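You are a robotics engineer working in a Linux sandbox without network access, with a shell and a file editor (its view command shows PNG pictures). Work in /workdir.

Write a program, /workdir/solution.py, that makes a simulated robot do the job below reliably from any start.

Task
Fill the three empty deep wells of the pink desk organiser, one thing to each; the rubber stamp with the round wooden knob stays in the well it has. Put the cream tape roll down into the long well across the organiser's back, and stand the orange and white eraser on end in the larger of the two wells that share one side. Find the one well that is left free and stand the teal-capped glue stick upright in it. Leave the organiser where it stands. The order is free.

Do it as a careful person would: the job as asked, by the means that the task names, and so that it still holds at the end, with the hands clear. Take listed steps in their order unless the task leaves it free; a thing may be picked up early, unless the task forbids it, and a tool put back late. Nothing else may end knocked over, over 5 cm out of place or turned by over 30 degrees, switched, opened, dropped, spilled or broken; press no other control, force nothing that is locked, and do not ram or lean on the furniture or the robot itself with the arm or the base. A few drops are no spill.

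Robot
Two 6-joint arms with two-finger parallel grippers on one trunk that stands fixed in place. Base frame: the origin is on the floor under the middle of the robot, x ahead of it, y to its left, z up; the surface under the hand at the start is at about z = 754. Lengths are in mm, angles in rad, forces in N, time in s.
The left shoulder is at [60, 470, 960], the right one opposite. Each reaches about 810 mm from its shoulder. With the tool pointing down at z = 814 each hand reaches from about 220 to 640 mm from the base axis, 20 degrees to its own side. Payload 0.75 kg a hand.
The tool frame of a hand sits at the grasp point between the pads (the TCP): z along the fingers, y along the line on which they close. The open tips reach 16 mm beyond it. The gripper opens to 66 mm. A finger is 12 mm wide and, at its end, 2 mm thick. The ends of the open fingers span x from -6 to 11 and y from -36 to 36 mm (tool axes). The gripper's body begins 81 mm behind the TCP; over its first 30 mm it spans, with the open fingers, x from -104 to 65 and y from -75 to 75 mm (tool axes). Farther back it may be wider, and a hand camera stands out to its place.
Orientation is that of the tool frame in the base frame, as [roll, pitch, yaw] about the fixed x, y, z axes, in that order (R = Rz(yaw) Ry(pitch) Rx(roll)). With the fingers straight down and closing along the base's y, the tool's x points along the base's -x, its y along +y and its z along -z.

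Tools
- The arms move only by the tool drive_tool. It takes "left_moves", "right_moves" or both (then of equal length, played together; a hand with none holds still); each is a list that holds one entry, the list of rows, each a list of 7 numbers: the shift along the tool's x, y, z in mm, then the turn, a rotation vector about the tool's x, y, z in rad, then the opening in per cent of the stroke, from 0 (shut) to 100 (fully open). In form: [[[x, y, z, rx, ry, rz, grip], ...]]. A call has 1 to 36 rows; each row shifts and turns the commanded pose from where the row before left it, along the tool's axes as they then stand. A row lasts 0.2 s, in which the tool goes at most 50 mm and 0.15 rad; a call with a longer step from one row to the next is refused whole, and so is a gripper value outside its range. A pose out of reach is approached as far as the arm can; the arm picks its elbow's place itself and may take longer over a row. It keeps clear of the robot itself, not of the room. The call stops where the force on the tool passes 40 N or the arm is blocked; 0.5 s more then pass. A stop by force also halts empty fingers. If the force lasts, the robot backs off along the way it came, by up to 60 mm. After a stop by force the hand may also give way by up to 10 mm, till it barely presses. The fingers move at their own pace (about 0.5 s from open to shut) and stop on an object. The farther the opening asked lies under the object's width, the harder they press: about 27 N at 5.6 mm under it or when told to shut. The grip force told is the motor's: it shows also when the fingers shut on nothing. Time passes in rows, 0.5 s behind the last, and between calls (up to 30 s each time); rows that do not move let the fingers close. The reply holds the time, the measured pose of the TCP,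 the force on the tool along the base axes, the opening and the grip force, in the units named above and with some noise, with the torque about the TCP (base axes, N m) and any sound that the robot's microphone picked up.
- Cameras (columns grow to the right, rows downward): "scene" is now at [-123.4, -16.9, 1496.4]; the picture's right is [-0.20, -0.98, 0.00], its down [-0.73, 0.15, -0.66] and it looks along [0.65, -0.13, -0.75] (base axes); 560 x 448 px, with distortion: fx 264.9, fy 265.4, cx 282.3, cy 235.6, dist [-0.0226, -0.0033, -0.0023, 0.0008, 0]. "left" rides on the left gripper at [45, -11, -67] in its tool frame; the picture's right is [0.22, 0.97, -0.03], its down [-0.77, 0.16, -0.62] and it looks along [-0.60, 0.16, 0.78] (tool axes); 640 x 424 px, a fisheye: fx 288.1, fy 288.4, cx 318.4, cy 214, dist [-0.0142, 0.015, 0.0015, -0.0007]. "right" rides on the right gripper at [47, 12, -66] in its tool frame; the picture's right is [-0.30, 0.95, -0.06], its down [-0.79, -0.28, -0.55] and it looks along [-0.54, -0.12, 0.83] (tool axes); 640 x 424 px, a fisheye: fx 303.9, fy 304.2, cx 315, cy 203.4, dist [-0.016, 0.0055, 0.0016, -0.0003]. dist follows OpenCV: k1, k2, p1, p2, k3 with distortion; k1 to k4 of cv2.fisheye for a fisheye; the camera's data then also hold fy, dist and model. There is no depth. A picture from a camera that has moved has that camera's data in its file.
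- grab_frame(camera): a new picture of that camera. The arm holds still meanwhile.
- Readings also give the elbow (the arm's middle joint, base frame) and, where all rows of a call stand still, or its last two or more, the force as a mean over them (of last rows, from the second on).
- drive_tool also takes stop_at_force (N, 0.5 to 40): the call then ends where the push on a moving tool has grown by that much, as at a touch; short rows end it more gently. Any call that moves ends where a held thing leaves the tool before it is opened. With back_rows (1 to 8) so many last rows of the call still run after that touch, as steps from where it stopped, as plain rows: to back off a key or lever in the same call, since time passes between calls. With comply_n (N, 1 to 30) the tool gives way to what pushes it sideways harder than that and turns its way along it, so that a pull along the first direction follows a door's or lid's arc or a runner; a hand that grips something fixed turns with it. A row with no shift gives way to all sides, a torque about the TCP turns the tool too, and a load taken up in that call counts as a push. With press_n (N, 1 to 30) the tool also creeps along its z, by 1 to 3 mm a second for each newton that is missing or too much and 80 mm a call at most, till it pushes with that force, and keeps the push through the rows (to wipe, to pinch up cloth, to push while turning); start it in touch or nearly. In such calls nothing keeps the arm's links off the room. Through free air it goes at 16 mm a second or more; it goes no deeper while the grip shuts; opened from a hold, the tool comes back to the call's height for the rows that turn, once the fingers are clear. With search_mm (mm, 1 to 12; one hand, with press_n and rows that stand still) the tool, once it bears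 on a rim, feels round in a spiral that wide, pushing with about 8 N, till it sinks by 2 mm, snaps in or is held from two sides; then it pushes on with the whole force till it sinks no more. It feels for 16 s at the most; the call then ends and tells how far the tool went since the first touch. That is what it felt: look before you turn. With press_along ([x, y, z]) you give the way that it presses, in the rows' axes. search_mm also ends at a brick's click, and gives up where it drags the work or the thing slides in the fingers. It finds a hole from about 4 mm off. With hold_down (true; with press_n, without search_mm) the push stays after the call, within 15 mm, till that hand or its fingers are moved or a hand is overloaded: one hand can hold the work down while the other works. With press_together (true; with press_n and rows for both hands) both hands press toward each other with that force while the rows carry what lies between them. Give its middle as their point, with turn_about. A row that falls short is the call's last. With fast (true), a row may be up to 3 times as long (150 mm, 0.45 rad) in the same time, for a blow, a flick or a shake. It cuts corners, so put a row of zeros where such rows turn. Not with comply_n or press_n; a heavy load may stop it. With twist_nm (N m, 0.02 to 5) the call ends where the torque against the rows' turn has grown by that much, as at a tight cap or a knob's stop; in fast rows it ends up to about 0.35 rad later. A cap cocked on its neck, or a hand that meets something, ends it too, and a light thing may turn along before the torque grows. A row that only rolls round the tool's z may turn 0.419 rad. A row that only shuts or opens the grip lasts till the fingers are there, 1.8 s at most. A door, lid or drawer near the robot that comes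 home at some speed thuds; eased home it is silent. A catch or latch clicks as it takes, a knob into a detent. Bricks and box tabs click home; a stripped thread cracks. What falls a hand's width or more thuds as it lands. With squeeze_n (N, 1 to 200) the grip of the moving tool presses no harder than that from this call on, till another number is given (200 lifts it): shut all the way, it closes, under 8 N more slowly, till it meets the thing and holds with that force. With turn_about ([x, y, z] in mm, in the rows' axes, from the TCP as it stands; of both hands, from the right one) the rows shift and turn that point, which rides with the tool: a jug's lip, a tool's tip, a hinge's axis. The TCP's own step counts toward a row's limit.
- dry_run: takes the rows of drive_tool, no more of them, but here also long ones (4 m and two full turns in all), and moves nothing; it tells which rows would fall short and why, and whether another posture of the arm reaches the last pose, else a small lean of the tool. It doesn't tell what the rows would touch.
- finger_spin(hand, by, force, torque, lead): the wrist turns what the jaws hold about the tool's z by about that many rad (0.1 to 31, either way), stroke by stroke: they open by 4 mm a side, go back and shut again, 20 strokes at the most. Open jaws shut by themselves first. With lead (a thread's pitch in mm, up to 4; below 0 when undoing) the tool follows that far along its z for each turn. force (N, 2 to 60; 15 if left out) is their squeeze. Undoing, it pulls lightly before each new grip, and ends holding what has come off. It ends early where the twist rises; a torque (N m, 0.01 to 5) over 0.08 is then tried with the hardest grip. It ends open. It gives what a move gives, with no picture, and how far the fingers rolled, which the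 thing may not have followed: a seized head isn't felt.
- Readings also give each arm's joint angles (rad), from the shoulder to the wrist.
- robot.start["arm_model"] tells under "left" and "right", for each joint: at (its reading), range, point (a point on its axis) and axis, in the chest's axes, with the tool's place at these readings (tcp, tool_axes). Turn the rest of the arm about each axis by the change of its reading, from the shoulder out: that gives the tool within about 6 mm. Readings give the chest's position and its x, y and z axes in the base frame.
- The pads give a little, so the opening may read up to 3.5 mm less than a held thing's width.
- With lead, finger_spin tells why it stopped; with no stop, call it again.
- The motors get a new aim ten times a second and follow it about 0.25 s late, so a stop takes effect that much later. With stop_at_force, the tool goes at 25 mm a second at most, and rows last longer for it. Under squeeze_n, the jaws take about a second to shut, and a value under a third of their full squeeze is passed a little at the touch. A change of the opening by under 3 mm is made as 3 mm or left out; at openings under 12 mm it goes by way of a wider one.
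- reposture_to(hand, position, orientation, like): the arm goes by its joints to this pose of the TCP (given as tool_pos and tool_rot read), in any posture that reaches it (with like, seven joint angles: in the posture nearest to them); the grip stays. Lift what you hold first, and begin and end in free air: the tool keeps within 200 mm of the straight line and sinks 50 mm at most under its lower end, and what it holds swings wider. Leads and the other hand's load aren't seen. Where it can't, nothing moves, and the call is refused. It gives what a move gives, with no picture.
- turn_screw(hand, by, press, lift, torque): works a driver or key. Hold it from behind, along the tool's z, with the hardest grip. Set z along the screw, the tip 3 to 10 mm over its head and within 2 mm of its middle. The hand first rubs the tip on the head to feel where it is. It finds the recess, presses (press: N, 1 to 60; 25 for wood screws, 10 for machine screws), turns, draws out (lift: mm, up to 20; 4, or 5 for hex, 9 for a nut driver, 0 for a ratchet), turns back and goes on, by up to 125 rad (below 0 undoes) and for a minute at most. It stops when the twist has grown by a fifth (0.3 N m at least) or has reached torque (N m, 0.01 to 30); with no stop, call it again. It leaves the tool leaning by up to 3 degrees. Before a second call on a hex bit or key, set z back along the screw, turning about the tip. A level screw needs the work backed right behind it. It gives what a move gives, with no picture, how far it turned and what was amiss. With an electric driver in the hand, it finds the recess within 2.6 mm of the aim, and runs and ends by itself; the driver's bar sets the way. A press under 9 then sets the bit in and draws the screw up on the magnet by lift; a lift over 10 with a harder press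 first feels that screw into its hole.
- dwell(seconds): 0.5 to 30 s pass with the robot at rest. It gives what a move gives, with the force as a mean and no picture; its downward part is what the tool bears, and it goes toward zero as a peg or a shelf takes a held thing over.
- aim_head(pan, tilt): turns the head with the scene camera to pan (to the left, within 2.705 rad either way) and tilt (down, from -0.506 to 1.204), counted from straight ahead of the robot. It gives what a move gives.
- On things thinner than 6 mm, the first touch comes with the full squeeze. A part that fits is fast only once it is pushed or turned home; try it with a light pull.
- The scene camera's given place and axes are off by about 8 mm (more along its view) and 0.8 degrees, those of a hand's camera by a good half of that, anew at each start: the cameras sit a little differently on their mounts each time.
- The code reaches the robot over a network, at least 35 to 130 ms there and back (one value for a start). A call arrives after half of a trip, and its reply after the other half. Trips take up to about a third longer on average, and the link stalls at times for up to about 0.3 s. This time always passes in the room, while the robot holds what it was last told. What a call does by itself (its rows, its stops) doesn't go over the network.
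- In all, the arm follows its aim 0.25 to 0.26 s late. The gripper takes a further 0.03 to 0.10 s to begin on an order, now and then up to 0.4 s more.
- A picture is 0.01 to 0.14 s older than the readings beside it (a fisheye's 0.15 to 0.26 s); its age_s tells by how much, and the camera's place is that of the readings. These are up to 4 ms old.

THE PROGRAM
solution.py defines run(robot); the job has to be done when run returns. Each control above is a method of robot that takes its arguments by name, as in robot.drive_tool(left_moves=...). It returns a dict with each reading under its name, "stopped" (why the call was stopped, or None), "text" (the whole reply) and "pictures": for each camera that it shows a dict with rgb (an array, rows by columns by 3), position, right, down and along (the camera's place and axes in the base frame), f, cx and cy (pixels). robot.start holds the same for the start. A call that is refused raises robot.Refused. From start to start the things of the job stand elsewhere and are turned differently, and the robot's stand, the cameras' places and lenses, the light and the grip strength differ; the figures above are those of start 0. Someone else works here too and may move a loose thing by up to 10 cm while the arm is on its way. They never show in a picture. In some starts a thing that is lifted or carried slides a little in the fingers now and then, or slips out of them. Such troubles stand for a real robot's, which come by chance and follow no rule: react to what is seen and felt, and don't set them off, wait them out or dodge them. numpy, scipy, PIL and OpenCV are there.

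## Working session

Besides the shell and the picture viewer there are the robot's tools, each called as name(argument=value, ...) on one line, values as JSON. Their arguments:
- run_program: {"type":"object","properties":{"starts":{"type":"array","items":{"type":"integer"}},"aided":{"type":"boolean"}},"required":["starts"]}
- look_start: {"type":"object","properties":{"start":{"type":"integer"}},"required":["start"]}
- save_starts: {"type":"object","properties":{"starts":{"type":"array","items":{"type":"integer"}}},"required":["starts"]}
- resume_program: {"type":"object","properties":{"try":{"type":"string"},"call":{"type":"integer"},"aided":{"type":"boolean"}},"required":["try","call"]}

Start 0 reads:
time_s: 0.0
left_tool_pos: [318.8, 155.4, 1066.4]
left_tool_rot: [3.136, -0.007, 3.14]
left_force: [0.6, 0.8, -0.9]
left_torque: [0.05, -0.01, 0.03]
left_grip_width: 66.0
left_grasp_force: 0.0
left_joint angles: [0.881, 0.171, 0.0, 1.33, 0.002, 1.649, 0.88]
left_elbow: [129.9, 385.1, 1245.0]
right_tool_pos: [270.9, -103.6, 1074.5]
right_tool_rot: [-3.133, -0.009, -3.14]
right_force: [0.9, 1.0, 0.5]
right_torque: [-0.05, 0.05, 0.0]
right_grip_width: 66.0
right_grasp_force: 0.2
right_joint angles: [1.047, 0.234, 0.0, 1.216, 0.003, 1.703, 1.045]
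right_elbow: [123.9, -360.1, 1238.0]
chest position: [-0.0, -0.0, 959.9]
chest axes: [[1.0, 0.0003, 0.0], [-0.0003, 1.0, 0.0], [0.0, 0.0, 1.0]]
head pan, tilt: [-0.199, 0.846]
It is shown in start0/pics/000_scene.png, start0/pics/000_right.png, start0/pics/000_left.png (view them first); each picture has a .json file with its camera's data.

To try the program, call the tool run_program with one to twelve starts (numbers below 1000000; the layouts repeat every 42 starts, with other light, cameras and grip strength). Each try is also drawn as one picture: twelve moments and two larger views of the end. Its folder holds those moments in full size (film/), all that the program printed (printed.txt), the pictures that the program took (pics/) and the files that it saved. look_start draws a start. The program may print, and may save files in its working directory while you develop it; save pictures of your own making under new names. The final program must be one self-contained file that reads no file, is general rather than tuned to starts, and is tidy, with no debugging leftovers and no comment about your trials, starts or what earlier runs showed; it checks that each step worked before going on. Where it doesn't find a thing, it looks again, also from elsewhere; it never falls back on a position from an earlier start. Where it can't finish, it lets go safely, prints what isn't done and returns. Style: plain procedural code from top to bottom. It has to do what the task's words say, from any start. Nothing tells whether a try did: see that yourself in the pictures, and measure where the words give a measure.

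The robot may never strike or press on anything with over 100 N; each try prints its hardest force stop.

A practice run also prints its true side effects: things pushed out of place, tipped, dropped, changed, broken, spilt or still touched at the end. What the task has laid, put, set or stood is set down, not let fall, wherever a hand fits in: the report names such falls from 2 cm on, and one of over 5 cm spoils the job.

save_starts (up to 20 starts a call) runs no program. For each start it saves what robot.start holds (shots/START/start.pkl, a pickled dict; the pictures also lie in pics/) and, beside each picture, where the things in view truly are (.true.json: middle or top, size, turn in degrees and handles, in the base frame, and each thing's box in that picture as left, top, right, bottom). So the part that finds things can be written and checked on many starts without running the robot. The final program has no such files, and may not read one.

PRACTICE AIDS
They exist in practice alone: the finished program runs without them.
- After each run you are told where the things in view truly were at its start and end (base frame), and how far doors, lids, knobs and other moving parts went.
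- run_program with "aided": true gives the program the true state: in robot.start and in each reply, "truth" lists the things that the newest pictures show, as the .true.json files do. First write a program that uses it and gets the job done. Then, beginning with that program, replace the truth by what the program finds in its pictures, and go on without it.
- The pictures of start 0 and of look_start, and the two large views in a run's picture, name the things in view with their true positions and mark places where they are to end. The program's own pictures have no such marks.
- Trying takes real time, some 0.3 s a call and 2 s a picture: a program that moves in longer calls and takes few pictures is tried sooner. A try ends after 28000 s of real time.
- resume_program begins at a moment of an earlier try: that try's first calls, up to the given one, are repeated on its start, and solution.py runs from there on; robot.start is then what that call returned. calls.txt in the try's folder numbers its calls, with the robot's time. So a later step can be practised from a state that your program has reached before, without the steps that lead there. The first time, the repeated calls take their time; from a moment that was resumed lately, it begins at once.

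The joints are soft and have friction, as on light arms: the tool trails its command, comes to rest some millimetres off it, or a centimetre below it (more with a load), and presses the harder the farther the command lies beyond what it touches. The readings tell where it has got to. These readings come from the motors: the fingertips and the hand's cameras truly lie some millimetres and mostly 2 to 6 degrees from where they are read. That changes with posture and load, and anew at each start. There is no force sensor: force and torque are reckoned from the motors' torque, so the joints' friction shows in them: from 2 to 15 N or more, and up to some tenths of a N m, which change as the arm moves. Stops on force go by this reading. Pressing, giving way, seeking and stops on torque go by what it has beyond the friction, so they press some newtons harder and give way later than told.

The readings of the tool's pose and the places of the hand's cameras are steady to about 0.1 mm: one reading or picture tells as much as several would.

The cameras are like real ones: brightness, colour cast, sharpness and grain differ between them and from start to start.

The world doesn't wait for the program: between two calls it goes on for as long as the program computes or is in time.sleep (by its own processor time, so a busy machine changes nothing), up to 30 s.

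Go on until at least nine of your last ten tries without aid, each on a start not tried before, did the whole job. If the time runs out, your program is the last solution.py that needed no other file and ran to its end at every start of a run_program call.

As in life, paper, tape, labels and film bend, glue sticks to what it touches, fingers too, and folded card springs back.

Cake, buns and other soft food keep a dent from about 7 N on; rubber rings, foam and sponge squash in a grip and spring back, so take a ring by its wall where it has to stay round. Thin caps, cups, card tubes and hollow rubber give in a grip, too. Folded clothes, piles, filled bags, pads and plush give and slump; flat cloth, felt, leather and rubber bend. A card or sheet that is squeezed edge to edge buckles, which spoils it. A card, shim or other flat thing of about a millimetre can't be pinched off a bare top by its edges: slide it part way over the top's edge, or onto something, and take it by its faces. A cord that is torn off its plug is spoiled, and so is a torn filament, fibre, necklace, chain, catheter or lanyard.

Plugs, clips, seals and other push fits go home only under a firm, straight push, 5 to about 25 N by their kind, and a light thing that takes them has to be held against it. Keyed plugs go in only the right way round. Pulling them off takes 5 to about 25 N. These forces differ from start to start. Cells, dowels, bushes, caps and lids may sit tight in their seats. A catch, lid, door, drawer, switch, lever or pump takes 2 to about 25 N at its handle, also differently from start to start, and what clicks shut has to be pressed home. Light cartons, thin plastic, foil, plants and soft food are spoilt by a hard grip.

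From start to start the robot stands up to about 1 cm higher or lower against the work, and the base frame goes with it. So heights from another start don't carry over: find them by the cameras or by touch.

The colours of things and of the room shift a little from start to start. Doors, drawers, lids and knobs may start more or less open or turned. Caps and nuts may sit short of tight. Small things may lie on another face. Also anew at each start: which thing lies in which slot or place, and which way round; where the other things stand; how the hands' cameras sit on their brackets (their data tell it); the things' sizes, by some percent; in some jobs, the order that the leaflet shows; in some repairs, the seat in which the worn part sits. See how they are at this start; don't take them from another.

```bash
cd /workdir; ls -laR . | head -50; for f in start0/pics/*.json; do echo $f; cat $f; echo; done; nproc; python3 -c "import cv2, scipy, numpy; print(cv2.__version__, scipy.__version__, numpy.__version__)"
```

```text
.:
total 16
drwxr-xr-x  4 agent agent 4096 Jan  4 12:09 .
drwxr-xr-x 22 root  root  4096 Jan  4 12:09 ..
drwxr-xr-x  2 agent agent 4096 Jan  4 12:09 pics
drwxr-xr-x  3 agent agent 4096 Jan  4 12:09 start0

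./pics:
total 8
drwxr-xr-x 2 agent agent 4096 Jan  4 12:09 .
drwxr-xr-x 4 agent agent 4096 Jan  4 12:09 ..

./start0:
total 12
drwxr-xr-x 3 agent agent 4096 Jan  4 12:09 .
drwxr-xr-x 4 agent agent 4096 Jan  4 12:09 ..
drwxr-xr-x 2 agent agent 4096 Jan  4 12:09 pics

./start0/pics:
total 1008
drwxr-xr-x 2 agent agent   4096 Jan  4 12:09 .
drwxr-xr-x 3 agent agent   4096 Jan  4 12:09 ..
-rw-r--r-- 1 agent agent    270 Jan  1  1970 000_left.json
-rw-r--r-- 1 agent agent 277167 Jan  1  1970 000_left.png
-rw-r--r-- 1 agent agent    272 Jan  1  1970 000_right.json
-rw-r--r-- 1 agent agent 403947 Jan  1  1970 000_right.png
-rw-r--r-- 1 agent agent    276 Jan  1  1970 000_scene.json
-rw-r--r-- 1 agent agent 324715 Jan  1  1970 000_scene.png
start0/pics/000_left.json
{"position": [275.1, 143.8, 1133.9], "right": [-0.2222, 0.9744, 0.0348], "down": [0.7716, 0.1538, 0.6173], "along": [0.5961, 0.164, -0.786], "f": 288.1, "cx": 318.4, "cy": 214.0, "fy": 288.4, "dist": [-0.0142, 0.015, 0.0015, -0.0007], "model": "fisheye", "age_s": 0.191}
start0/pics/000_right.json
{"position": [224.6, -90.9, 1141.6], "right": [0.2946, 0.9546, 0.0452], "down": [0.7945, -0.2709, 0.5435], "along": [0.531, -0.1243, -0.8382], "f": 303.9, "cx": 315.0, "cy": 203.4, "fy": 304.2, "dist": [-0.016, 0.0055, 0.0016, -0.0003], "model": "fisheye", "age_s": 0.197}
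start0/pics/000_scene.json
{"position": [-123.4, -16.9, 1496.4], "right": [-0.198, -0.9802, 0.0], "down": [-0.734, 0.1482, -0.6628], "along": [0.6496, -0.1312, -0.7488], "f": 264.9, "cx": 282.3, "cy": 235.6, "fy": 265.4, "dist": [-0.0226, -0.0033, -0.0023, 0.0008, 0], "model": "radial", "age_s": 0.049}
2
4.12.0 1.16.1 2.3.5
```

View /workdir/start0/pics/000_scene.png

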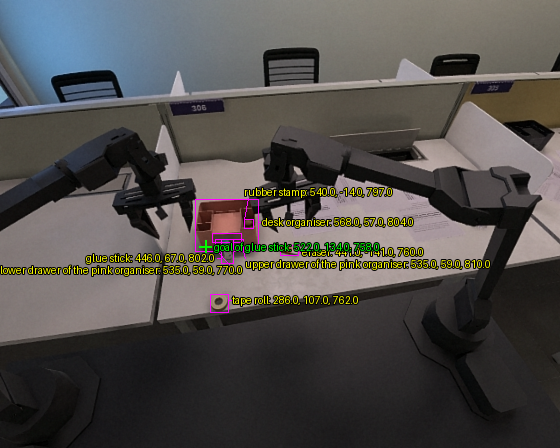

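View /workdir/start0/pics/000_right.png

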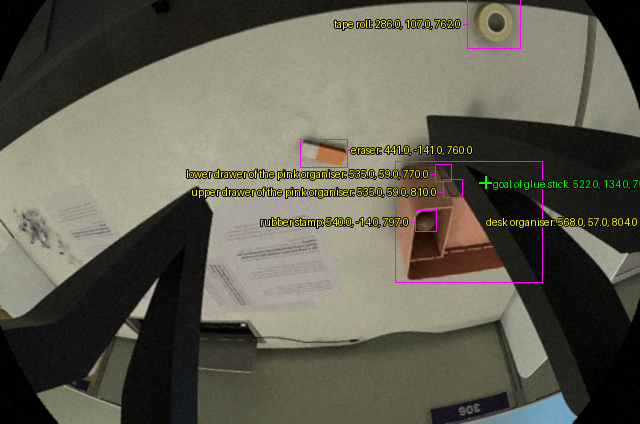

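View /workdir/start0/pics/000_left.png

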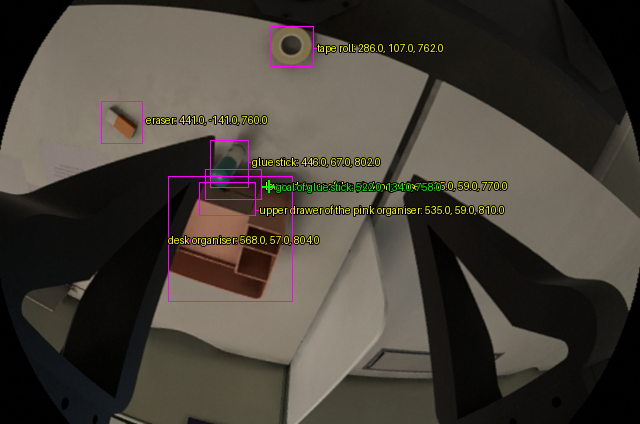

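save_starts(starts=[0,1,2,3,4,5,6,7,8,9,10,11,12,13,14,15,16,17,18,19])

```text
shots/0: start.pkl, pics/000_scene.true.json, pics/000_right.true.json, pics/000_left.true.json
shots/1: start.pkl, pics/000_scene.true.json, pics/000_right.true.json, pics/000_left.true.json
shots/2: start.pkl, pics/000_scene.true.json, pics/000_right.true.json, pics/000_left.true.json
shots/3: start.pkl, pics/000_scene.true.json, pics/000_right.true.json, pics/000_left.true.json
shots/4: start.pkl, pics/000_scene.true.json, pics/000_right.true.json, pics/000_left.true.json
shots/5: start.pkl, pics/000_scene.true.json, pics/000_right.true.json, pics/000_left.true.json
shots/6: start.pkl, pics/000_scene.true.json, pics/000_right.true.json, pics/000_left.true.json
shots/7: start.pkl, pics/000_scene.true.json, pics/000_right.true.json, pics/000_left.true.json
shots/8: start.pkl, pics/000_scene.true.json, pics/000_right.true.json, pics/000_left.true.json
shots/9: start.pkl, pics/000_scene.true.json, pics/000_right.true.json, pics/000_left.true.json
shots/10: start.pkl, pics/000_scene.true.json, pics/000_right.true.json, pics/000_left.true.json
shots/11: start.pkl, pics/000_scene.true.json, pics/000_right.true.json, pics/000_left.true.json
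shots/12: start.pkl, pics/000_scene.true.json, pics/000_right.true.json, pics/000_left.true.json
shots/13: start.pkl, pics/000_scene.true.json, pics/000_right.true.json, pics/000_left.true.json
shots/14: start.pkl, pics/000_scene.true.json, pics/000_right.true.json, pics/000_left.true.json
shots/15: start.pkl, pics/000_scene.true.json, pics/000_right.true.json, pics/000_left.true.json
shots/16: start.pkl, pics/000_scene.true.json, pics/000_right.true.json, pics/000_left.true.json
shots/17: start.pkl, pics/000_scene.true.json, pics/000_right.true.json, pics/000_left.true.json
shots/18: start.pkl, pics/000_scene.true.json, pics/000_right.true.json, pics/000_left.true.json
shots/19: start.pkl, pics/000_scene.true.json, pics/000_right.true.json, pics/000_left.true.json
```

```bash
cd /workdir; ls -R shots | head -40; ls pics | head
```

```text
shots:
0
1
10
11
12
13
14
15
16
17
18
19
2
3
4
5
6
7
8
9

shots/0:
pics
start.pkl

shots/0/pics:
000_left.json
000_left.png
000_left.true.json
000_right.json
000_right.png
000_right.true.json
000_scene.json
000_scene.png
000_scene.true.json

shots/1:
pics
start.pkl
```

```bash
cd /workdir; cat shots/0/pics/000_scene.true.json; echo; python3 -c "
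import pickle
d=pickle.load(open('shots/0/start.pkl','rb'))
for k,v in d.items():
    if k=='pictures':
        for c,p in v.items():
            print(c,{a:(b if a!='rgb' else b.shape) for a,b in p.items()})
    else: print(k,repr(v))
"
```

```text
{"time_s": 0.0, "things": [{"name": "tape roll", "centre": [286.0, 107.0, 762.0], "size": [50.0, 50.0, 16.0], "yaw": 156.0, "tilt": 0, "foot_top_z": [754.0, 770.0], "box": [210, 294, 228, 312]}, {"name": "glue stick", "centre": [446.0, 67.0, 802.0], "size": [25.0, 24.0, 97.0], "yaw": -37.0, "tilt": 0, "foot_top_z": [754.0, 851.0], "box": [221, 239, 233, 263]}, {"name": "pink organiser small well", "top": [522.0, 134.0, 758.0], "size": [45.0, 36.0], "yaw": -95.0}, {"name": "eraser", "centre": [441.0, -141.0, 760.0], "size": [62.0, 22.0, 12.0], "yaw": -117.0, "tilt": 0, "foot_top_z": [754.0, 765.0], "box": [280, 245, 298, 255]}, {"name": "upper drawer of the pink organiser", "centre": [535.0, 59.0, 810.0], "handles": [[495.0, 63.0, 806.0]], "moves": "slides", "axis": [-1.0, 0.09, 0.0], "now": 0.0, "shut_open": [0.0, 72.0], "box": [212, 233, 241, 242]}, {"name": "lower drawer of the pink organiser", "centre": [535.0, 59.0, 770.0], "handles": [[495.0, 63.0, 766.0]], "moves": "slides", "axis": [-1.0, 0.09, 0.0], "now": 0.0, "shut_open": [0.0, 72.0], "box": [215, 239, 243, 249]}, {"name": "desk organiser", "centre": [568.0, 57.0, 804.0], "size": [200.0, 148.0, 100.0], "yaw": -95.0, "tilt": 0, "foot_top_z": [754.0, 854.0], "box": [195, 199, 258, 251]}, {"name": "rubber stamp", "centre": [540.0, -14.0, 797.0], "size": [62.0, 32.0, 78.0], "yaw": -5.0, "tilt": 0, "foot_top_z": [758.0, 836.0], "handles": [[540.0, -14.0, 819.0]], "box": [244, 219, 253, 228]}]}
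stopped None
text 'time_s: 0.0\nleft_tool_pos: [318.8, 155.4, 1066.4]\nleft_tool_rot: [3.136, -0.007, 3.14]\nleft_force: [0.6, 0.8, -0.9]\nleft_torque: [0.05, -0.01, 0.03]\nleft_grip_width: 66.0\nleft_grasp_force: 0.0\nleft_joint angles: [0.881, 0.171, 0.0, 1.33, 0.002, 1.649, 0.88]\nleft_elbow: [129.9, 385.1, 1245.0]\nright_tool_pos: [270.9, -103.6, 1074.5]\nright_tool_rot: [-3.133, -0.009, -3.14]\nright_force: [0.9, 1.0, 0.5]\nright_torque: [-0.05, 0.05, 0.0]\nright_grip_width: 66.0\nright_grasp_force: 0.2\nright_joint angles: [1.047, 0.234, 0.0, 1.216, 0.003, 1.703, 1.045]\nright_elbow: [123.9, -360.1, 1238.0]\nchest position: [-0.0, -0.0, 959.9]\nchest axes: [[1.0, 0.0003, 0.0], [-0.0003, 1.0, 0.0], [0.0, 0.0, 1.0]]\nhead pan, tilt: [-0.199, 0.846]'
time_s 0.0
left_tool_pos [318.8, 155.4, 1066.4]
left_tool_rot [3.136, -0.007, 3.14]
left_force [0.6, 0.8, -0.9]
left_torque [0.05, -0.01, 0.03]
left_grip_width 66.0
left_grasp_force 0.0
left_joint angles [0.881, 0.171, 0.0, 1.33, 0.002, 1.649, 0.88]
left_elbow [129.9, 385.1, 1245.0]
right_tool_pos [270.9, -103.6, 1074.5]
right_tool_rot [-3.133, -0.009, -3.14]
right_force [0.9, 1.0, 0.5]
right_torque [-0.05, 0.05, 0.0]
right_grip_width 66.0
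right_grasp_force 0.2
right_joint angles [1.047, 0.234, 0.0, 1.216, 0.003, 1.703, 1.045]
right_elbow [123.9, -360.1, 1238.0]
chest position [-0.0, -0.0, 959.9]
chest axes [[1.0, 0.0003, 0.0], [-0.0003, 1.0, 0.0], [0.0, 0.0, 1.0]]
head pan, tilt [-0.199, 0.846]
scene {'position': array([-123.4,  -16.9, 1496.4]), 'right': array([-0.198 , -0.9802,  0.    ]), 'down': array([-0.734 ,  0.1482, -0.6628]), 'along': array([ 0.6496, -0.1312, -0.7488]), 'f': 264.9, 'cx': 282.3, 'cy': 235.6, 'fy': 265.4, 'dist': array([-0.0226, -0.0033, -0.0023,  0.0008,  0.    ]), 'model': 'radial', 'age_s': 0.049, 'rgb': (448, 560, 3)}
right {'position': array([ 224.6,  -90.9, 1141.6]), 'right': array([0.2946, 0.9546, 0.0452]), 'down': array([ 0.7945, -0.2709,  0.5435]), 'along': array([ 0.531 , -0.1243, -0.8382]), 'f': 303.9, 'cx': 315.0, 'cy': 203.4, 'fy': 304.2, 'dist': array([-0.016 ,  0.0055,  0.0016, -0.0003]), 'model': 'fisheye', 'age_s': 0.197, 'rgb': (424, 640, 3)}
left {'position': array([ 275.1,  143.8, 1133.9]), 'right': array([-0.2222,  0.9744,  0.0348]), 'down': array([0.7716, 0.1538, 0.6173]), 'along': array([ 0.5961,  0.164 , -0.786 ]), 'f': 288.1, 'cx': 318.4, 'cy': 214.0, 'fy': 288.4, 'dist': array([-0.0142,  0.015 ,  0.0015, -0.0007]), 'model': 'fisheye', 'age_s': 0.191, 'rgb': (424, 640, 3)}
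arm_model {'left': {'at': [0.88157, 0.17157, 0.0, 1.33046, 0.00244, 1.64899, 0.8793], 'range': [[-3.05433, 3.05433], [-1.81514, 1.22173], [0.0, 0.0], [0.03491, 3.10669], [-3.05433, 3.05433], [-1.8326, 2.19911], [-3.05433, 3.05433]], 'point': [[60.0, 470.0, -48.1], [60.0, 470.0, 0.0], [60.0, 470.0, 0.0], [129.9, 385.2, 285.4], [256.8, 231.2, 299.1], [320.2, 154.2, 306.0], [319.4, 154.8, 201.3]], 'axis': [[0.0, 0.0, -1.0], [0.7718, 0.6359, 0.0], [0.0, 0.0, 0.0], [0.7718, 0.6359, 0.0], [-0.6344, 0.77, -0.0686], [0.7719, 0.6358, -0.0024], [0.0079, -0.0058, 1.0]], 'slides': [False, False, False, False, False, False, False], 'tcp': [318.7, 155.3, 106.3], 'tool_axes': [[-1.0, 0.0016, 0.0071], [0.0017, 1.0, 0.0058], [-0.0071, 0.0058, -1.0]]}, 'right': {'at': [1.04685, 0.233, 0.0, 1.21684, 0.00349, 1.70327, 1.04598], 'range': [[-3.05433, 3.05433], [-1.81514, 1.22173], [0.0, 0.0], [0.03491, 3.10669], [-3.05433, 3.05433], [-1.8326, 2.19911], [-3.05433, 3.05433]], 'point': [[60.0, -470.0, -48.0], [60.0, -470.0, 0.0], [60.0, -470.0, 0.0], [123.6, -359.8, 278.1], [223.0, -187.9, 302.2], [272.6, -102.0, 314.3], [271.7, -102.8, 209.6]], 'axis': [[0.0, 0.0, 1.0], [-0.8659, 0.5003, 0.0], [0.0, 0.0, 0.0], [-0.8659, 0.5003, 0.0], [0.4966, 0.8596, 0.1205], [-0.8661, 0.4999, 0.0035], [-0.0089, -0.0084, -0.9999]], 'slides': [False, False, False, False, False, False, False], 'tcp': [270.9, -103.6, 114.6], 'tool_axes': [[-1.0, -0.0005, 0.0081], [-0.0006, 1.0, -0.0084], [-0.0081, -0.0084, -0.9999]]}}
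```

```bash
cd /workdir; python3 -c "
import json
for s in range(20):
    d=json.load(open(f'shots/{s}/pics/000_scene.true.json'))
    print(s)
    L=d if isinstance(d,list) else d.get('things',d)
    for t in L:
        if 'drawer' in t['name']: continue
        print('   ',{k:v for k,v in t.items() if k!='box'})
"
```

```text
0
    {'name': 'tape roll', 'centre': [286.0, 107.0, 762.0], 'size': [50.0, 50.0, 16.0], 'yaw': 156.0, 'tilt': 0, 'foot_top_z': [754.0, 770.0]}
    {'name': 'glue stick', 'centre': [446.0, 67.0, 802.0], 'size': [25.0, 24.0, 97.0], 'yaw': -37.0, 'tilt': 0, 'foot_top_z': [754.0, 851.0]}
    {'name': 'pink organiser small well', 'top': [522.0, 134.0, 758.0], 'size': [45.0, 36.0], 'yaw': -95.0}
    {'name': 'eraser', 'centre': [441.0, -141.0, 760.0], 'size': [62.0, 22.0, 12.0], 'yaw': -117.0, 'tilt': 0, 'foot_top_z': [754.0, 765.0]}
    {'name': 'desk organiser', 'centre': [568.0, 57.0, 804.0], 'size': [200.0, 148.0, 100.0], 'yaw': -95.0, 'tilt': 0, 'foot_top_z': [754.0, 854.0]}
    {'name': 'rubber stamp', 'centre': [540.0, -14.0, 797.0], 'size': [62.0, 32.0, 78.0], 'yaw': -5.0, 'tilt': 0, 'foot_top_z': [758.0, 836.0], 'handles': [[540.0, -14.0, 819.0]]}
1
    {'name': 'tape roll', 'centre': [352.0, 74.0, 764.0], 'size': [50.0, 50.0, 16.0], 'yaw': 18.0, 'tilt': 0, 'foot_top_z': [756.0, 772.0]}
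    {'name': 'glue stick', 'centre': [320.0, 284.0, 804.0], 'size': [25.0, 24.0, 97.0], 'yaw': 86.0, 'tilt': 0, 'foot_top_z': [756.0, 853.0]}
    {'name': 'pink organiser small well', 'top': [441.0, 236.0, 760.0], 'size': [45.0, 36.0], 'yaw': -80.0}
    {'name': 'eraser', 'centre': [443.0, -49.0, 762.0], 'size': [62.0, 22.0, 12.0], 'yaw': -91.0, 'tilt': 0, 'foot_top_z': [756.0, 767.0]}
    {'name': 'desk organiser', 'centre': [506.0, 173.0, 806.0], 'size': [200.0, 148.0, 100.0], 'yaw': -80.0, 'tilt': 0, 'foot_top_z': [756.0, 856.0]}
    {'name': 'printed sheet', 'centre': [579.0, -648.0, 756.0], 'corners': [[739.0, -734.0, 756.0], [714.0, -526.0, 756.0], [419.0, -562.0, 756.0], [444.0, -770.0, 756.0]], 'top_z': 756.0, 'own_corners': [[419.0, -562.0, 756.0], [444.0, -770.0, 756.0], [739.0, -734.0, 756.0], [714.0, -526.0, 756.0]], 'lies_open': 1.0}
    {'name': 'rubber stamp', 'centre': [497.0, 97.0, 799.0], 'size': [62.0, 32.0, 78.0], 'yaw': 10.0, 'tilt': 0, 'foot_top_z': [760.0, 838.0], 'handles': [[497.0, 97.0, 821.0]]}
    {'name': 'printed sheet', 'centre': [739.0, -503.0, 756.0], 'corners': [[899.0, -589.0, 763.0], [874.0, -381.0, 756.0], [579.0, -417.0, 756.0], [604.0, -625.0, 757.0]], 'top_z': 763.0, 'own_corners': [[579.0, -417.0, 756.0], [604.0, -625.0, 757.0], [899.0, -589.0, 763.0], [874.0, -381.0, 756.0]], 'lies_open': 1.0}
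2
    {'name': 'tape roll', 'centre': [384.0, 68.0, 750.0], 'size': [50.0, 50.0, 16.0], 'yaw': 173.0, 'tilt': 0, 'foot_top_z': [742.0, 758.0]}
    {'name': 'glue stick', 'centre': [330.0, 84.0, 790.0], 'size': [25.0, 24.0, 97.0], 'yaw': -112.0, 'tilt': 0, 'foot_top_z': [742.0, 839.0]}
    {'name': 'pink organiser small well', 'top': [501.0, 89.0, 746.0], 'size': [45.0, 36.0], 'yaw': -97.0}
    {'name': 'eraser', 'centre': [400.0, -180.0, 748.0], 'size': [62.0, 22.0, 12.0], 'yaw': 94.0, 'tilt': 0, 'foot_top_z': [742.0, 753.0]}
    {'name': 'pink organiser square well', 'top': [549.0, 84.0, 746.0], 'size': [45.0, 51.0], 'yaw': -97.0}
    {'name': 'rubber stamp', 'centre': [515.0, -60.0, 785.0], 'size': [62.0, 32.0, 78.0], 'yaw': -7.0, 'tilt': 0, 'foot_top_z': [746.0, 824.0], 'handles': [[515.0, -60.0, 807.0]]}
    {'name': 'desk organiser', 'centre': [545.0, 10.0, 792.0], 'size': [200.0, 148.0, 100.0], 'yaw': -97.0, 'tilt': 0, 'foot_top_z': [742.0, 842.0]}
3
    {'name': 'tape roll', 'centre': [335.0, -47.0, 752.0], 'size': [50.0, 50.0, 16.0], 'yaw': 19.0, 'tilt': 0, 'foot_top_z': [744.0, 760.0]}
    {'name': 'glue stick', 'centre': [374.0, 73.0, 793.0], 'size': [25.0, 24.0, 97.0], 'yaw': 126.0, 'tilt': 0, 'foot_top_z': [744.0, 841.0]}
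    {'name': 'pink organiser small well', 'top': [522.0, 191.0, 748.0], 'size': [45.0, 36.0], 'yaw': -66.0}
    {'name': 'eraser', 'centre': [455.0, -220.0, 750.0], 'size': [62.0, 22.0, 12.0], 'yaw': 125.0, 'tilt': 0, 'foot_top_z': [744.0, 756.0]}
    {'name': 'desk organiser', 'centre': [600.0, 146.0, 794.0], 'size': [200.0, 148.0, 100.0], 'yaw': -66.0, 'tilt': 0, 'foot_top_z': [744.0, 844.0]}
    {'name': 'rubber stamp', 'centre': [610.0, 70.0, 787.0], 'size': [62.0, 32.0, 78.0], 'yaw': 24.0, 'tilt': 0, 'foot_top_z': [748.0, 826.0], 'handles': [[610.0, 70.0, 809.0]]}
4
    {'name': 'tape roll', 'centre': [361.0, 162.0, 761.0], 'size': [50.0, 50.0, 16.0], 'yaw': -106.0, 'tilt': 0, 'foot_top_z': [753.0, 769.0]}
    {'name': 'glue stick', 'centre': [423.0, 140.0, 801.0], 'size': [25.0, 24.0, 97.0], 'yaw': -147.0, 'tilt': 0, 'foot_top_z': [753.0, 850.0]}
    {'name': 'pink organiser small well', 'top': [474.0, 197.0, 757.0], 'size': [45.0, 36.0], 'yaw': -84.0}
    {'name': 'eraser', 'centre': [296.0, -10.0, 759.0], 'size': [62.0, 22.0, 12.0], 'yaw': -174.0, 'tilt': 0, 'foot_top_z': [753.0, 765.0]}
    {'name': 'rubber stamp', 'centre': [520.0, 54.0, 796.0], 'size': [62.0, 32.0, 78.0], 'yaw': 6.0, 'tilt': 0, 'foot_top_z': [757.0, 835.0], 'handles': [[520.0, 54.0, 818.0]]}
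    {'name': 'desk organiser', 'centre': [534.0, 129.0, 803.0], 'size': [200.0, 148.0, 100.0], 'yaw': -84.0, 'tilt': 0, 'foot_top_z': [753.0, 853.0]}
5
    {'name': 'tape roll', 'centre': [379.0, 10.0, 762.0], 'size': [50.0, 50.0, 16.0], 'yaw': -131.0, 'tilt': 0, 'foot_top_z': [754.0, 770.0]}
    {'name': 'glue stick', 'centre': [273.0, 142.0, 803.0], 'size': [25.0, 24.0, 97.0], 'yaw': 79.0, 'tilt': 0, 'foot_top_z': [754.0, 851.0]}
    {'name': 'pink organiser small well', 'top': [453.0, 91.0, 758.0], 'size': [45.0, 36.0], 'yaw': -89.0}
    {'name': 'eraser', 'centre': [311.0, -190.0, 760.0], 'size': [62.0, 22.0, 12.0], 'yaw': 94.0, 'tilt': 0, 'foot_top_z': [754.0, 766.0]}
    {'name': 'rubber stamp', 'centre': [486.0, -55.0, 797.0], 'size': [62.0, 32.0, 78.0], 'yaw': 1.0, 'tilt': 0, 'foot_top_z': [758.0, 836.0], 'handles': [[486.0, -55.0, 819.0]]}
    {'name': 'desk organiser', 'centre': [507.0, 18.0, 804.0], 'size': [200.0, 148.0, 100.0], 'yaw': -89.0, 'tilt': 0, 'foot_top_z': [754.0, 854.0]}
    {'name': 'printed sheet', 'centre': [648.0, -262.0, 755.0], 'corners': [[806.0, -350.0, 763.0], [784.0, -142.0, 754.0], [489.0, -174.0, 754.0], [511.0, -382.0, 756.0]], 'top_z': 763.0, 'own_corners': [[489.0, -174.0, 754.0], [511.0, -382.0, 756.0], [806.0, -350.0, 763.0], [784.0, -142.0, 754.0]], 'lies_open': 1.0}
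6
    {'name': 'tape roll', 'centre': [273.0, -115.0, 751.0], 'size': [50.0, 50.0, 16.0], 'yaw': 86.0, 'tilt': 0, 'foot_top_z': [743.0, 759.0]}
    {'name': 'glue stick', 'centre': [250.0, 206.0, 791.0], 'size': [25.0, 24.0, 97.0], 'yaw': 90.0, 'tilt': 0, 'foot_top_z': [743.0, 840.0]}
    {'name': 'pink organiser small well', 'top': [390.0, 61.0, 747.0], 'size': [45.0, 36.0], 'yaw': -83.0}
    {'name': 'eraser', 'centre': [382.0, -200.0, 749.0], 'size': [62.0, 22.0, 12.0], 'yaw': 118.0, 'tilt': 0, 'foot_top_z': [743.0, 754.0]}
    {'name': 'rubber stamp', 'centre': [438.0, -81.0, 786.0], 'size': [62.0, 32.0, 78.0], 'yaw': 7.0, 'tilt': 0, 'foot_top_z': [747.0, 825.0], 'handles': [[438.0, -81.0, 808.0]]}
    {'name': 'desk organiser', 'centre': [451.0, -6.0, 793.0], 'size': [200.0, 148.0, 100.0], 'yaw': -83.0, 'tilt': 0, 'foot_top_z': [743.0, 843.0]}
    {'name': 'printed sheet', 'centre': [578.0, -297.0, 744.0], 'corners': [[731.0, -394.0, 752.0], [722.0, -185.0, 743.0], [425.0, -199.0, 743.0], [435.0, -409.0, 745.0]], 'top_z': 752.0, 'own_corners': [[425.0, -199.0, 743.0], [435.0, -409.0, 745.0], [731.0, -394.0, 752.0], [722.0, -185.0, 743.0]], 'lies_open': 1.0}
7
    {'name': 'tape roll', 'centre': [462.0, 17.0, 754.0], 'size': [50.0, 50.0, 16.0], 'yaw': 113.0, 'tilt': 0, 'foot_top_z': [746.0, 762.0]}
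    {'name': 'glue stick', 'centre': [364.0, 172.0, 794.0], 'size': [25.0, 24.0, 97.0], 'yaw': -162.0, 'tilt': 0, 'foot_top_z': [746.0, 843.0]}
    {'name': 'pink organiser small well', 'top': [514.0, 131.0, 750.0], 'size': [45.0, 36.0], 'yaw': -66.0}
    {'name': 'eraser', 'centre': [349.0, -139.0, 751.0], 'size': [62.0, 22.0, 12.0], 'yaw': 128.0, 'tilt': 0, 'foot_top_z': [746.0, 757.0]}
    {'name': 'rubber stamp', 'centre': [601.0, 10.0, 789.0], 'size': [62.0, 32.0, 78.0], 'yaw': 24.0, 'tilt': 0, 'foot_top_z': [750.0, 828.0], 'handles': [[601.0, 10.0, 810.0]]}
    {'name': 'desk organiser', 'centre': [591.0, 85.0, 796.0], 'size': [200.0, 148.0, 100.0], 'yaw': -66.0, 'tilt': 0, 'foot_top_z': [746.0, 846.0]}
8
    {'name': 'tape roll', 'centre': [271.0, 117.0, 765.0], 'size': [50.0, 50.0, 16.0], 'yaw': 53.0, 'tilt': 0, 'foot_top_z': [757.0, 773.0]}
    {'name': 'glue stick', 'centre': [319.0, 47.0, 805.0], 'size': [25.0, 24.0, 97.0], 'yaw': 61.0, 'tilt': 0, 'foot_top_z': [757.0, 854.0]}
    {'name': 'pink organiser small well', 'top': [395.0, 94.0, 761.0], 'size': [45.0, 36.0], 'yaw': -79.0}
    {'name': 'eraser', 'centre': [265.0, -85.0, 762.0], 'size': [62.0, 22.0, 12.0], 'yaw': 90.0, 'tilt': 0, 'foot_top_z': [757.0, 768.0]}
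    {'name': 'rubber stamp', 'centre': [453.0, -44.0, 800.0], 'size': [62.0, 32.0, 78.0], 'yaw': 11.0, 'tilt': 0, 'foot_top_z': [761.0, 839.0], 'handles': [[453.0, -44.0, 822.0]]}
    {'name': 'desk organiser', 'centre': [460.0, 32.0, 807.0], 'size': [200.0, 148.0, 100.0], 'yaw': -79.0, 'tilt': 0, 'foot_top_z': [757.0, 857.0]}
    {'name': 'printed sheet', 'centre': [601.0, -281.0, 757.0], 'corners': [[747.0, -388.0, 765.0], [752.0, -179.0, 757.0], [455.0, -172.0, 757.0], [450.0, -382.0, 758.0]], 'top_z': 765.0, 'own_corners': [[455.0, -172.0, 757.0], [450.0, -382.0, 758.0], [747.0, -388.0, 765.0], [752.0, -179.0, 757.0]], 'lies_open': 1.0}
9
    {'name': 'tape roll', 'centre': [507.0, 26.0, 760.0], 'size': [50.0, 50.0, 16.0], 'yaw': -54.0, 'tilt': 0, 'foot_top_z': [752.0, 768.0]}
    {'name': 'glue stick', 'centre': [526.0, 195.0, 801.0], 'size': [25.0, 24.0, 97.0], 'yaw': 1.0, 'tilt': 0, 'foot_top_z': [752.0, 849.0]}
    {'name': 'pink organiser small well', 'top': [593.0, 192.0, 756.0], 'size': [45.0, 36.0], 'yaw': -62.0}
    {'name': 'eraser', 'centre': [557.0, -225.0, 758.0], 'size': [62.0, 22.0, 12.0], 'yaw': -113.0, 'tilt': 0, 'foot_top_z': [752.0, 764.0]}
    {'name': 'desk organiser', 'centre': [673.0, 151.0, 802.0], 'size': [200.0, 148.0, 100.0], 'yaw': -62.0, 'tilt': 0, 'foot_top_z': [752.0, 852.0]}
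10
    {'name': 'tape roll', 'centre': [335.0, -92.0, 754.0], 'size': [50.0, 50.0, 16.0], 'yaw': -3.0, 'tilt': 0, 'foot_top_z': [746.0, 762.0]}
    {'name': 'glue stick', 'centre': [274.0, -20.0, 794.0], 'size': [25.0, 24.0, 97.0], 'yaw': -97.0, 'tilt': 0, 'foot_top_z': [746.0, 843.0]}
    {'name': 'pink organiser small well', 'top': [494.0, 30.0, 750.0], 'size': [45.0, 36.0], 'yaw': -83.0}
    {'name': 'eraser', 'centre': [349.0, -314.0, 751.0], 'size': [62.0, 22.0, 12.0], 'yaw': 38.0, 'tilt': 0, 'foot_top_z': [746.0, 757.0]}
    {'name': 'rubber stamp', 'centre': [543.0, -112.0, 789.0], 'size': [62.0, 32.0, 78.0], 'yaw': 7.0, 'tilt': 0, 'foot_top_z': [750.0, 828.0], 'handles': [[543.0, -112.0, 811.0]]}
    {'name': 'desk organiser', 'centre': [556.0, -37.0, 796.0], 'size': [200.0, 148.0, 100.0], 'yaw': -83.0, 'tilt': 0, 'foot_top_z': [746.0, 846.0]}
11
    {'name': 'tape roll', 'centre': [313.0, -34.0, 751.0], 'size': [50.0, 50.0, 16.0], 'yaw': 14.0, 'tilt': 0, 'foot_top_z': [743.0, 759.0]}
    {'name': 'glue stick', 'centre': [387.0, 32.0, 792.0], 'size': [25.0, 24.0, 97.0], 'yaw': -87.0, 'tilt': 0, 'foot_top_z': [743.0, 840.0]}
    {'name': 'pink organiser small well', 'top': [466.0, 80.0, 747.0], 'size': [45.0, 36.0], 'yaw': -74.0}
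    {'name': 'eraser', 'centre': [414.0, -67.0, 749.0], 'size': [62.0, 22.0, 12.0], 'yaw': -20.0, 'tilt': 0, 'foot_top_z': [743.0, 755.0]}
    {'name': 'rubber stamp', 'centre': [535.0, -53.0, 786.0], 'size': [62.0, 32.0, 78.0], 'yaw': 16.0, 'tilt': 0, 'foot_top_z': [747.0, 825.0], 'handles': [[535.0, -53.0, 808.0]]}
    {'name': 'desk organiser', 'centre': [536.0, 23.0, 793.0], 'size': [200.0, 148.0, 100.0], 'yaw': -74.0, 'tilt': 0, 'foot_top_z': [743.0, 843.0]}
12
    {'name': 'tape roll', 'centre': [279.0, -37.0, 751.0], 'size': [50.0, 50.0, 16.0], 'yaw': 23.0, 'tilt': 0, 'foot_top_z': [743.0, 759.0]}
    {'name': 'glue stick', 'centre': [284.0, 77.0, 791.0], 'size': [25.0, 24.0, 97.0], 'yaw': -107.0, 'tilt': 0, 'foot_top_z': [743.0, 840.0]}
    {'name': 'pink organiser small well', 'top': [568.0, 136.0, 747.0], 'size': [45.0, 36.0], 'yaw': -104.0}
    {'name': 'eraser', 'centre': [287.0, -167.0, 749.0], 'size': [62.0, 22.0, 12.0], 'yaw': -167.0, 'tilt': 0, 'foot_top_z': [743.0, 755.0]}
    {'name': 'rubber stamp', 'centre': [563.0, -14.0, 786.0], 'size': [62.0, 32.0, 78.0], 'yaw': -14.0, 'tilt': 0, 'foot_top_z': [747.0, 825.0], 'handles': [[563.0, -14.0, 808.0]]}
    {'name': 'desk organiser', 'centre': [601.0, 52.0, 793.0], 'size': [200.0, 148.0, 100.0], 'yaw': -104.0, 'tilt': 0, 'foot_top_z': [743.0, 843.0]}
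13
    {'name': 'tape roll', 'centre': [422.0, -14.0, 753.0], 'size': [50.0, 50.0, 16.0], 'yaw': 16.0, 'tilt': 0, 'foot_top_z': [745.0, 761.0]}
    {'name': 'glue stick', 'centre': [307.0, 112.0, 794.0], 'size': [25.0, 24.0, 97.0], 'yaw': -101.0, 'tilt': 0, 'foot_top_z': [745.0, 842.0]}
    {'name': 'pink organiser small well', 'top': [488.0, 65.0, 749.0], 'size': [45.0, 36.0], 'yaw': -84.0}
    {'name': 'eraser', 'centre': [397.0, -161.0, 751.0], 'size': [62.0, 22.0, 12.0], 'yaw': -10.0, 'tilt': 0, 'foot_top_z': [745.0, 757.0]}
    {'name': 'rubber stamp', 'centre': [534.0, -77.0, 788.0], 'size': [62.0, 32.0, 78.0], 'yaw': 6.0, 'tilt': 0, 'foot_top_z': [749.0, 827.0], 'handles': [[534.0, -77.0, 810.0]]}
    {'name': 'desk organiser', 'centre': [548.0, -2.0, 795.0], 'size': [200.0, 148.0, 100.0], 'yaw': -84.0, 'tilt': 0, 'foot_top_z': [745.0, 845.0]}
14
    {'name': 'tape roll', 'centre': [430.0, 211.0, 766.0], 'size': [50.0, 50.0, 16.0], 'yaw': 142.0, 'tilt': 0, 'foot_top_z': [758.0, 774.0]}
    {'name': 'glue stick', 'centre': [346.0, 265.0, 806.0], 'size': [25.0, 24.0, 97.0], 'yaw': -28.0, 'tilt': 0, 'foot_top_z': [758.0, 855.0]}
    {'name': 'pink organiser small well', 'top': [425.0, 404.0, 762.0], 'size': [45.0, 36.0], 'yaw': -59.0}
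    {'name': 'eraser', 'centre': [479.0, -24.0, 764.0], 'size': [62.0, 22.0, 12.0], 'yaw': 95.0, 'tilt': 0, 'foot_top_z': [758.0, 770.0]}
    {'name': 'desk organiser', 'centre': [508.0, 368.0, 808.0], 'size': [200.0, 148.0, 100.0], 'yaw': -59.0, 'tilt': 0, 'foot_top_z': [758.0, 858.0]}
    {'name': 'rubber stamp', 'centre': [527.0, 294.0, 801.0], 'size': [62.0, 32.0, 78.0], 'yaw': 31.0, 'tilt': 0, 'foot_top_z': [762.0, 840.0], 'handles': [[527.0, 294.0, 823.0]]}
15
    {'name': 'tape roll', 'centre': [307.0, -15.0, 759.0], 'size': [50.0, 50.0, 16.0], 'yaw': -173.0, 'tilt': 0, 'foot_top_z': [751.0, 767.0]}
    {'name': 'glue stick', 'centre': [385.0, 238.0, 799.0], 'size': [25.0, 24.0, 97.0], 'yaw': -137.0, 'tilt': 0, 'foot_top_z': [751.0, 848.0]}
    {'name': 'pink organiser small well', 'top': [484.0, 31.0, 755.0], 'size': [45.0, 36.0], 'yaw': -85.0}
    {'name': 'eraser', 'centre': [382.0, -214.0, 757.0], 'size': [62.0, 22.0, 12.0], 'yaw': 72.0, 'tilt': 0, 'foot_top_z': [751.0, 763.0]}
    {'name': 'rubber stamp', 'centre': [527.0, -112.0, 794.0], 'size': [62.0, 32.0, 78.0], 'yaw': 5.0, 'tilt': 0, 'foot_top_z': [755.0, 833.0], 'handles': [[527.0, -112.0, 816.0]]}
    {'name': 'desk organiser', 'centre': [542.0, -37.0, 801.0], 'size': [200.0, 148.0, 100.0], 'yaw': -85.0, 'tilt': 0, 'foot_top_z': [751.0, 851.0]}
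    {'name': 'printed sheet', 'centre': [612.0, -296.0, 752.0], 'corners': [[756.0, -406.0, 760.0], [764.0, -197.0, 751.0], [468.0, -185.0, 751.0], [459.0, -395.0, 753.0]], 'top_z': 760.0, 'own_corners': [[468.0, -185.0, 751.0], [459.0, -395.0, 753.0], [756.0, -406.0, 760.0], [764.0, -197.0, 751.0]], 'lies_open': 1.0}
16
    {'name': 'tape roll', 'centre': [260.0, 60.0, 758.0], 'size': [50.0, 50.0, 16.0], 'yaw': -35.0, 'tilt': 0, 'foot_top_z': [750.0, 766.0]}
    {'name': 'glue stick', 'centre': [440.0, 198.0, 799.0], 'size': [25.0, 24.0, 97.0], 'yaw': 150.0, 'tilt': 0, 'foot_top_z': [750.0, 847.0]}
    {'name': 'pink organiser small well', 'top': [485.0, 143.0, 754.0], 'size': [45.0, 36.0], 'yaw': -91.0}
    {'name': 'eraser', 'centre': [378.0, -191.0, 756.0], 'size': [62.0, 22.0, 12.0], 'yaw': -173.0, 'tilt': 0, 'foot_top_z': [750.0, 762.0]}
    {'name': 'desk organiser', 'centre': [537.0, 69.0, 800.0], 'size': [200.0, 148.0, 100.0], 'yaw': -91.0, 'tilt': 0, 'foot_top_z': [750.0, 850.0]}
    {'name': 'rubber stamp', 'centre': [514.0, -4.0, 793.0], 'size': [62.0, 32.0, 78.0], 'yaw': -1.0, 'tilt': 0, 'foot_top_z': [754.0, 832.0], 'handles': [[514.0, -4.0, 815.0]]}
17
    {'name': 'tape roll', 'centre': [233.0, 14.0, 752.0], 'size': [50.0, 50.0, 16.0], 'yaw': 2.0, 'tilt': 0, 'foot_top_z': [744.0, 760.0]}
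    {'name': 'pink organiser long well', 'top': [462.0, 125.0, 748.0], 'size': [188.0, 45.0], 'yaw': -66.0}
    {'name': 'glue stick', 'centre': [319.0, 260.0, 793.0], 'size': [25.0, 24.0, 97.0], 'yaw': 53.0, 'tilt': 0, 'foot_top_z': [744.0, 841.0]}
    {'name': 'pink organiser small well', 'top': [340.0, 152.0, 748.0], 'size': [45.0, 36.0], 'yaw': -66.0}
    {'name': 'eraser', 'centre': [257.0, -80.0, 750.0], 'size': [62.0, 22.0, 12.0], 'yaw': 64.0, 'tilt': 0, 'foot_top_z': [744.0, 756.0]}
    {'name': 'rubber stamp', 'centre': [427.0, 30.0, 787.0], 'size': [62.0, 32.0, 78.0], 'yaw': 24.0, 'tilt': 0, 'foot_top_z': [748.0, 826.0], 'handles': [[427.0, 30.0, 809.0]]}
    {'name': 'desk organiser', 'centre': [418.0, 106.0, 794.0], 'size': [200.0, 148.0, 100.0], 'yaw': -66.0, 'tilt': 0, 'foot_top_z': [744.0, 844.0]}
    {'name': 'printed sheet', 'centre': [624.0, -175.0, 745.0], 'corners': [[787.0, -254.0, 753.0], [755.0, -48.0, 744.0], [461.0, -94.0, 744.0], [494.0, -302.0, 746.0]], 'top_z': 753.0, 'own_corners': [[461.0, -94.0, 744.0], [494.0, -302.0, 746.0], [787.0, -254.0, 753.0], [755.0, -48.0, 744.0]], 'lies_open': 1.0}
18
    {'name': 'tape roll', 'centre': [311.0, 135.0, 756.0], 'size': [50.0, 50.0, 16.0], 'yaw': -149.0, 'tilt': 0, 'foot_top_z': [748.0, 764.0]}
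    {'name': 'glue stick', 'centre': [220.0, 96.0, 797.0], 'size': [25.0, 24.0, 97.0], 'yaw': -32.0, 'tilt': 0, 'foot_top_z': [748.0, 845.0]}
    {'name': 'pink organiser small well', 'top': [414.0, 141.0, 752.0], 'size': [45.0, 36.0], 'yaw': -99.0}
    {'name': 'eraser', 'centre': [263.0, -166.0, 754.0], 'size': [62.0, 22.0, 12.0], 'yaw': 68.0, 'tilt': 0, 'foot_top_z': [748.0, 760.0]}
    {'name': 'rubber stamp', 'centre': [421.0, -8.0, 791.0], 'size': [62.0, 32.0, 78.0], 'yaw': -9.0, 'tilt': 0, 'foot_top_z': [752.0, 830.0], 'handles': [[421.0, -8.0, 813.0]]}
    {'name': 'desk organiser', 'centre': [454.0, 60.0, 798.0], 'size': [200.0, 148.0, 100.0], 'yaw': -99.0, 'tilt': 0, 'foot_top_z': [748.0, 848.0]}
19
    {'name': 'tape roll', 'centre': [215.0, -32.0, 753.0], 'size': [50.0, 50.0, 16.0], 'yaw': 178.0, 'tilt': 0, 'foot_top_z': [745.0, 761.0]}
    {'name': 'glue stick', 'centre': [292.0, 68.0, 794.0], 'size': [25.0, 24.0, 97.0], 'yaw': 76.0, 'tilt': 0, 'foot_top_z': [745.0, 842.0]}
    {'name': 'pink organiser small well', 'top': [452.0, 21.0, 749.0], 'size': [45.0, 36.0], 'yaw': -97.0}
    {'name': 'eraser', 'centre': [260.0, -213.0, 751.0], 'size': [62.0, 22.0, 12.0], 'yaw': 145.0, 'tilt': 0, 'foot_top_z': [745.0, 757.0]}
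    {'name': 'desk organiser', 'centre': [494.0, -58.0, 795.0], 'size': [200.0, 148.0, 100.0], 'yaw': -97.0, 'tilt': 0, 'foot_top_z': [745.0, 845.0]}
    {'name': 'rubber stamp', 'centre': [463.0, -128.0, 788.0], 'size': [62.0, 32.0, 78.0], 'yaw': -7.0, 'tilt': 0, 'foot_top_z': [749.0, 827.0], 'handles': [[463.0, -128.0, 810.0]]}
```

save_starts(starts=[20,21,22,23,24,25,26,27,28,29,30,31,32,33,34,35,36,37,38,39])

```text
shots/20: start.pkl, pics/000_scene.true.json, pics/000_right.true.json, pics/000_left.true.json
shots/21: start.pkl, pics/000_scene.true.json, pics/000_right.true.json, pics/000_left.true.json
shots/22: start.pkl, pics/000_scene.true.json, pics/000_right.true.json, pics/000_left.true.json
shots/23: start.pkl, pics/000_scene.true.json, pics/000_right.true.json, pics/000_left.true.json
shots/24: start.pkl, pics/000_scene.true.json, pics/000_right.true.json, pics/000_left.true.json
shots/25: start.pkl, pics/000_scene.true.json, pics/000_right.true.json, pics/000_left.true.json
shots/26: start.pkl, pics/000_scene.true.json, pics/000_right.true.json, pics/000_left.true.json
shots/27: start.pkl, pics/000_scene.true.json, pics/000_right.true.json, pics/000_left.true.json
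shots/28: start.pkl, pics/000_scene.true.json, pics/000_right.true.json, pics/000_left.true.json
shots/29: start.pkl, pics/000_scene.true.json, pics/000_right.true.json, pics/000_left.true.json
shots/30: start.pkl, pics/000_scene.true.json, pics/000_right.true.json, pics/000_left.true.json
shots/31: start.pkl, pics/000_scene.true.json, pics/000_right.true.json, pics/000_left.true.json
shots/32: start.pkl, pics/000_scene.true.json, pics/000_right.true.json, pics/000_left.true.json
shots/33: start.pkl, pics/000_scene.true.json, pics/000_right.true.json, pics/000_left.true.json
shots/34: start.pkl, pics/000_scene.true.json, pics/000_right.true.json, pics/000_left.true.json
shots/35: start.pkl, pics/000_scene.true.json, pics/000_right.true.json, pics/000_left.true.json
shots/36: start.pkl, pics/000_scene.true.json, pics/000_right.true.json, pics/000_left.true.json
shots/37: start.pkl, pics/000_scene.true.json, pics/000_right.true.json, pics/000_left.true.json
shots/38: start.pkl, pics/000_scene.true.json, pics/000_right.true.json, pics/000_left.true.json
shots/39: start.pkl, pics/000_scene.true.json, pics/000_right.true.json, pics/000_left.true.json
```

```bash
cd /workdir; mkdir -p dev; cat > dev/mont.py <<'E'
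import cv2,numpy as np,sys
def mont(ims,cols,out,scale=1):
    h=max(i.shape[0] for i in ims);w=max(i.shape[1] for i in ims)
    rows=(len(ims)+cols-1)//cols
    M=np.zeros((rows*h,cols*w,3),np.uint8)
    for k,i in enumerate(ims):
        M[k//cols*h:k//cols*h+i.shape[0],k%cols*w:k%cols*w+i.shape[1]]=i
    if scale!=1: M=cv2.resize(M,None,fx=scale,fy=scale,interpolation=cv2.INTER_AREA if scale<1 else cv2.INTER_CUBIC)
    cv2.imwrite(out,M)
if __name__=='__main__':
    out=sys.argv[1];cols=int(sys.argv[2]);sc=float(sys.argv[3])
    mont([cv2.imread(f) for f in sys.argv[4:]],cols,out,sc)
E
python3 dev/mont.py dev/m1.png 3 1 shots/{1,2,3,9,14,17}/pics/000_scene.png; python3 dev/mont.py dev/m2.png 3 1 shots/{1,2,3,9,14,17}/pics/000_left.png shots/{1,2,3}/pics/000_right.png
```

```text
(no output)
```

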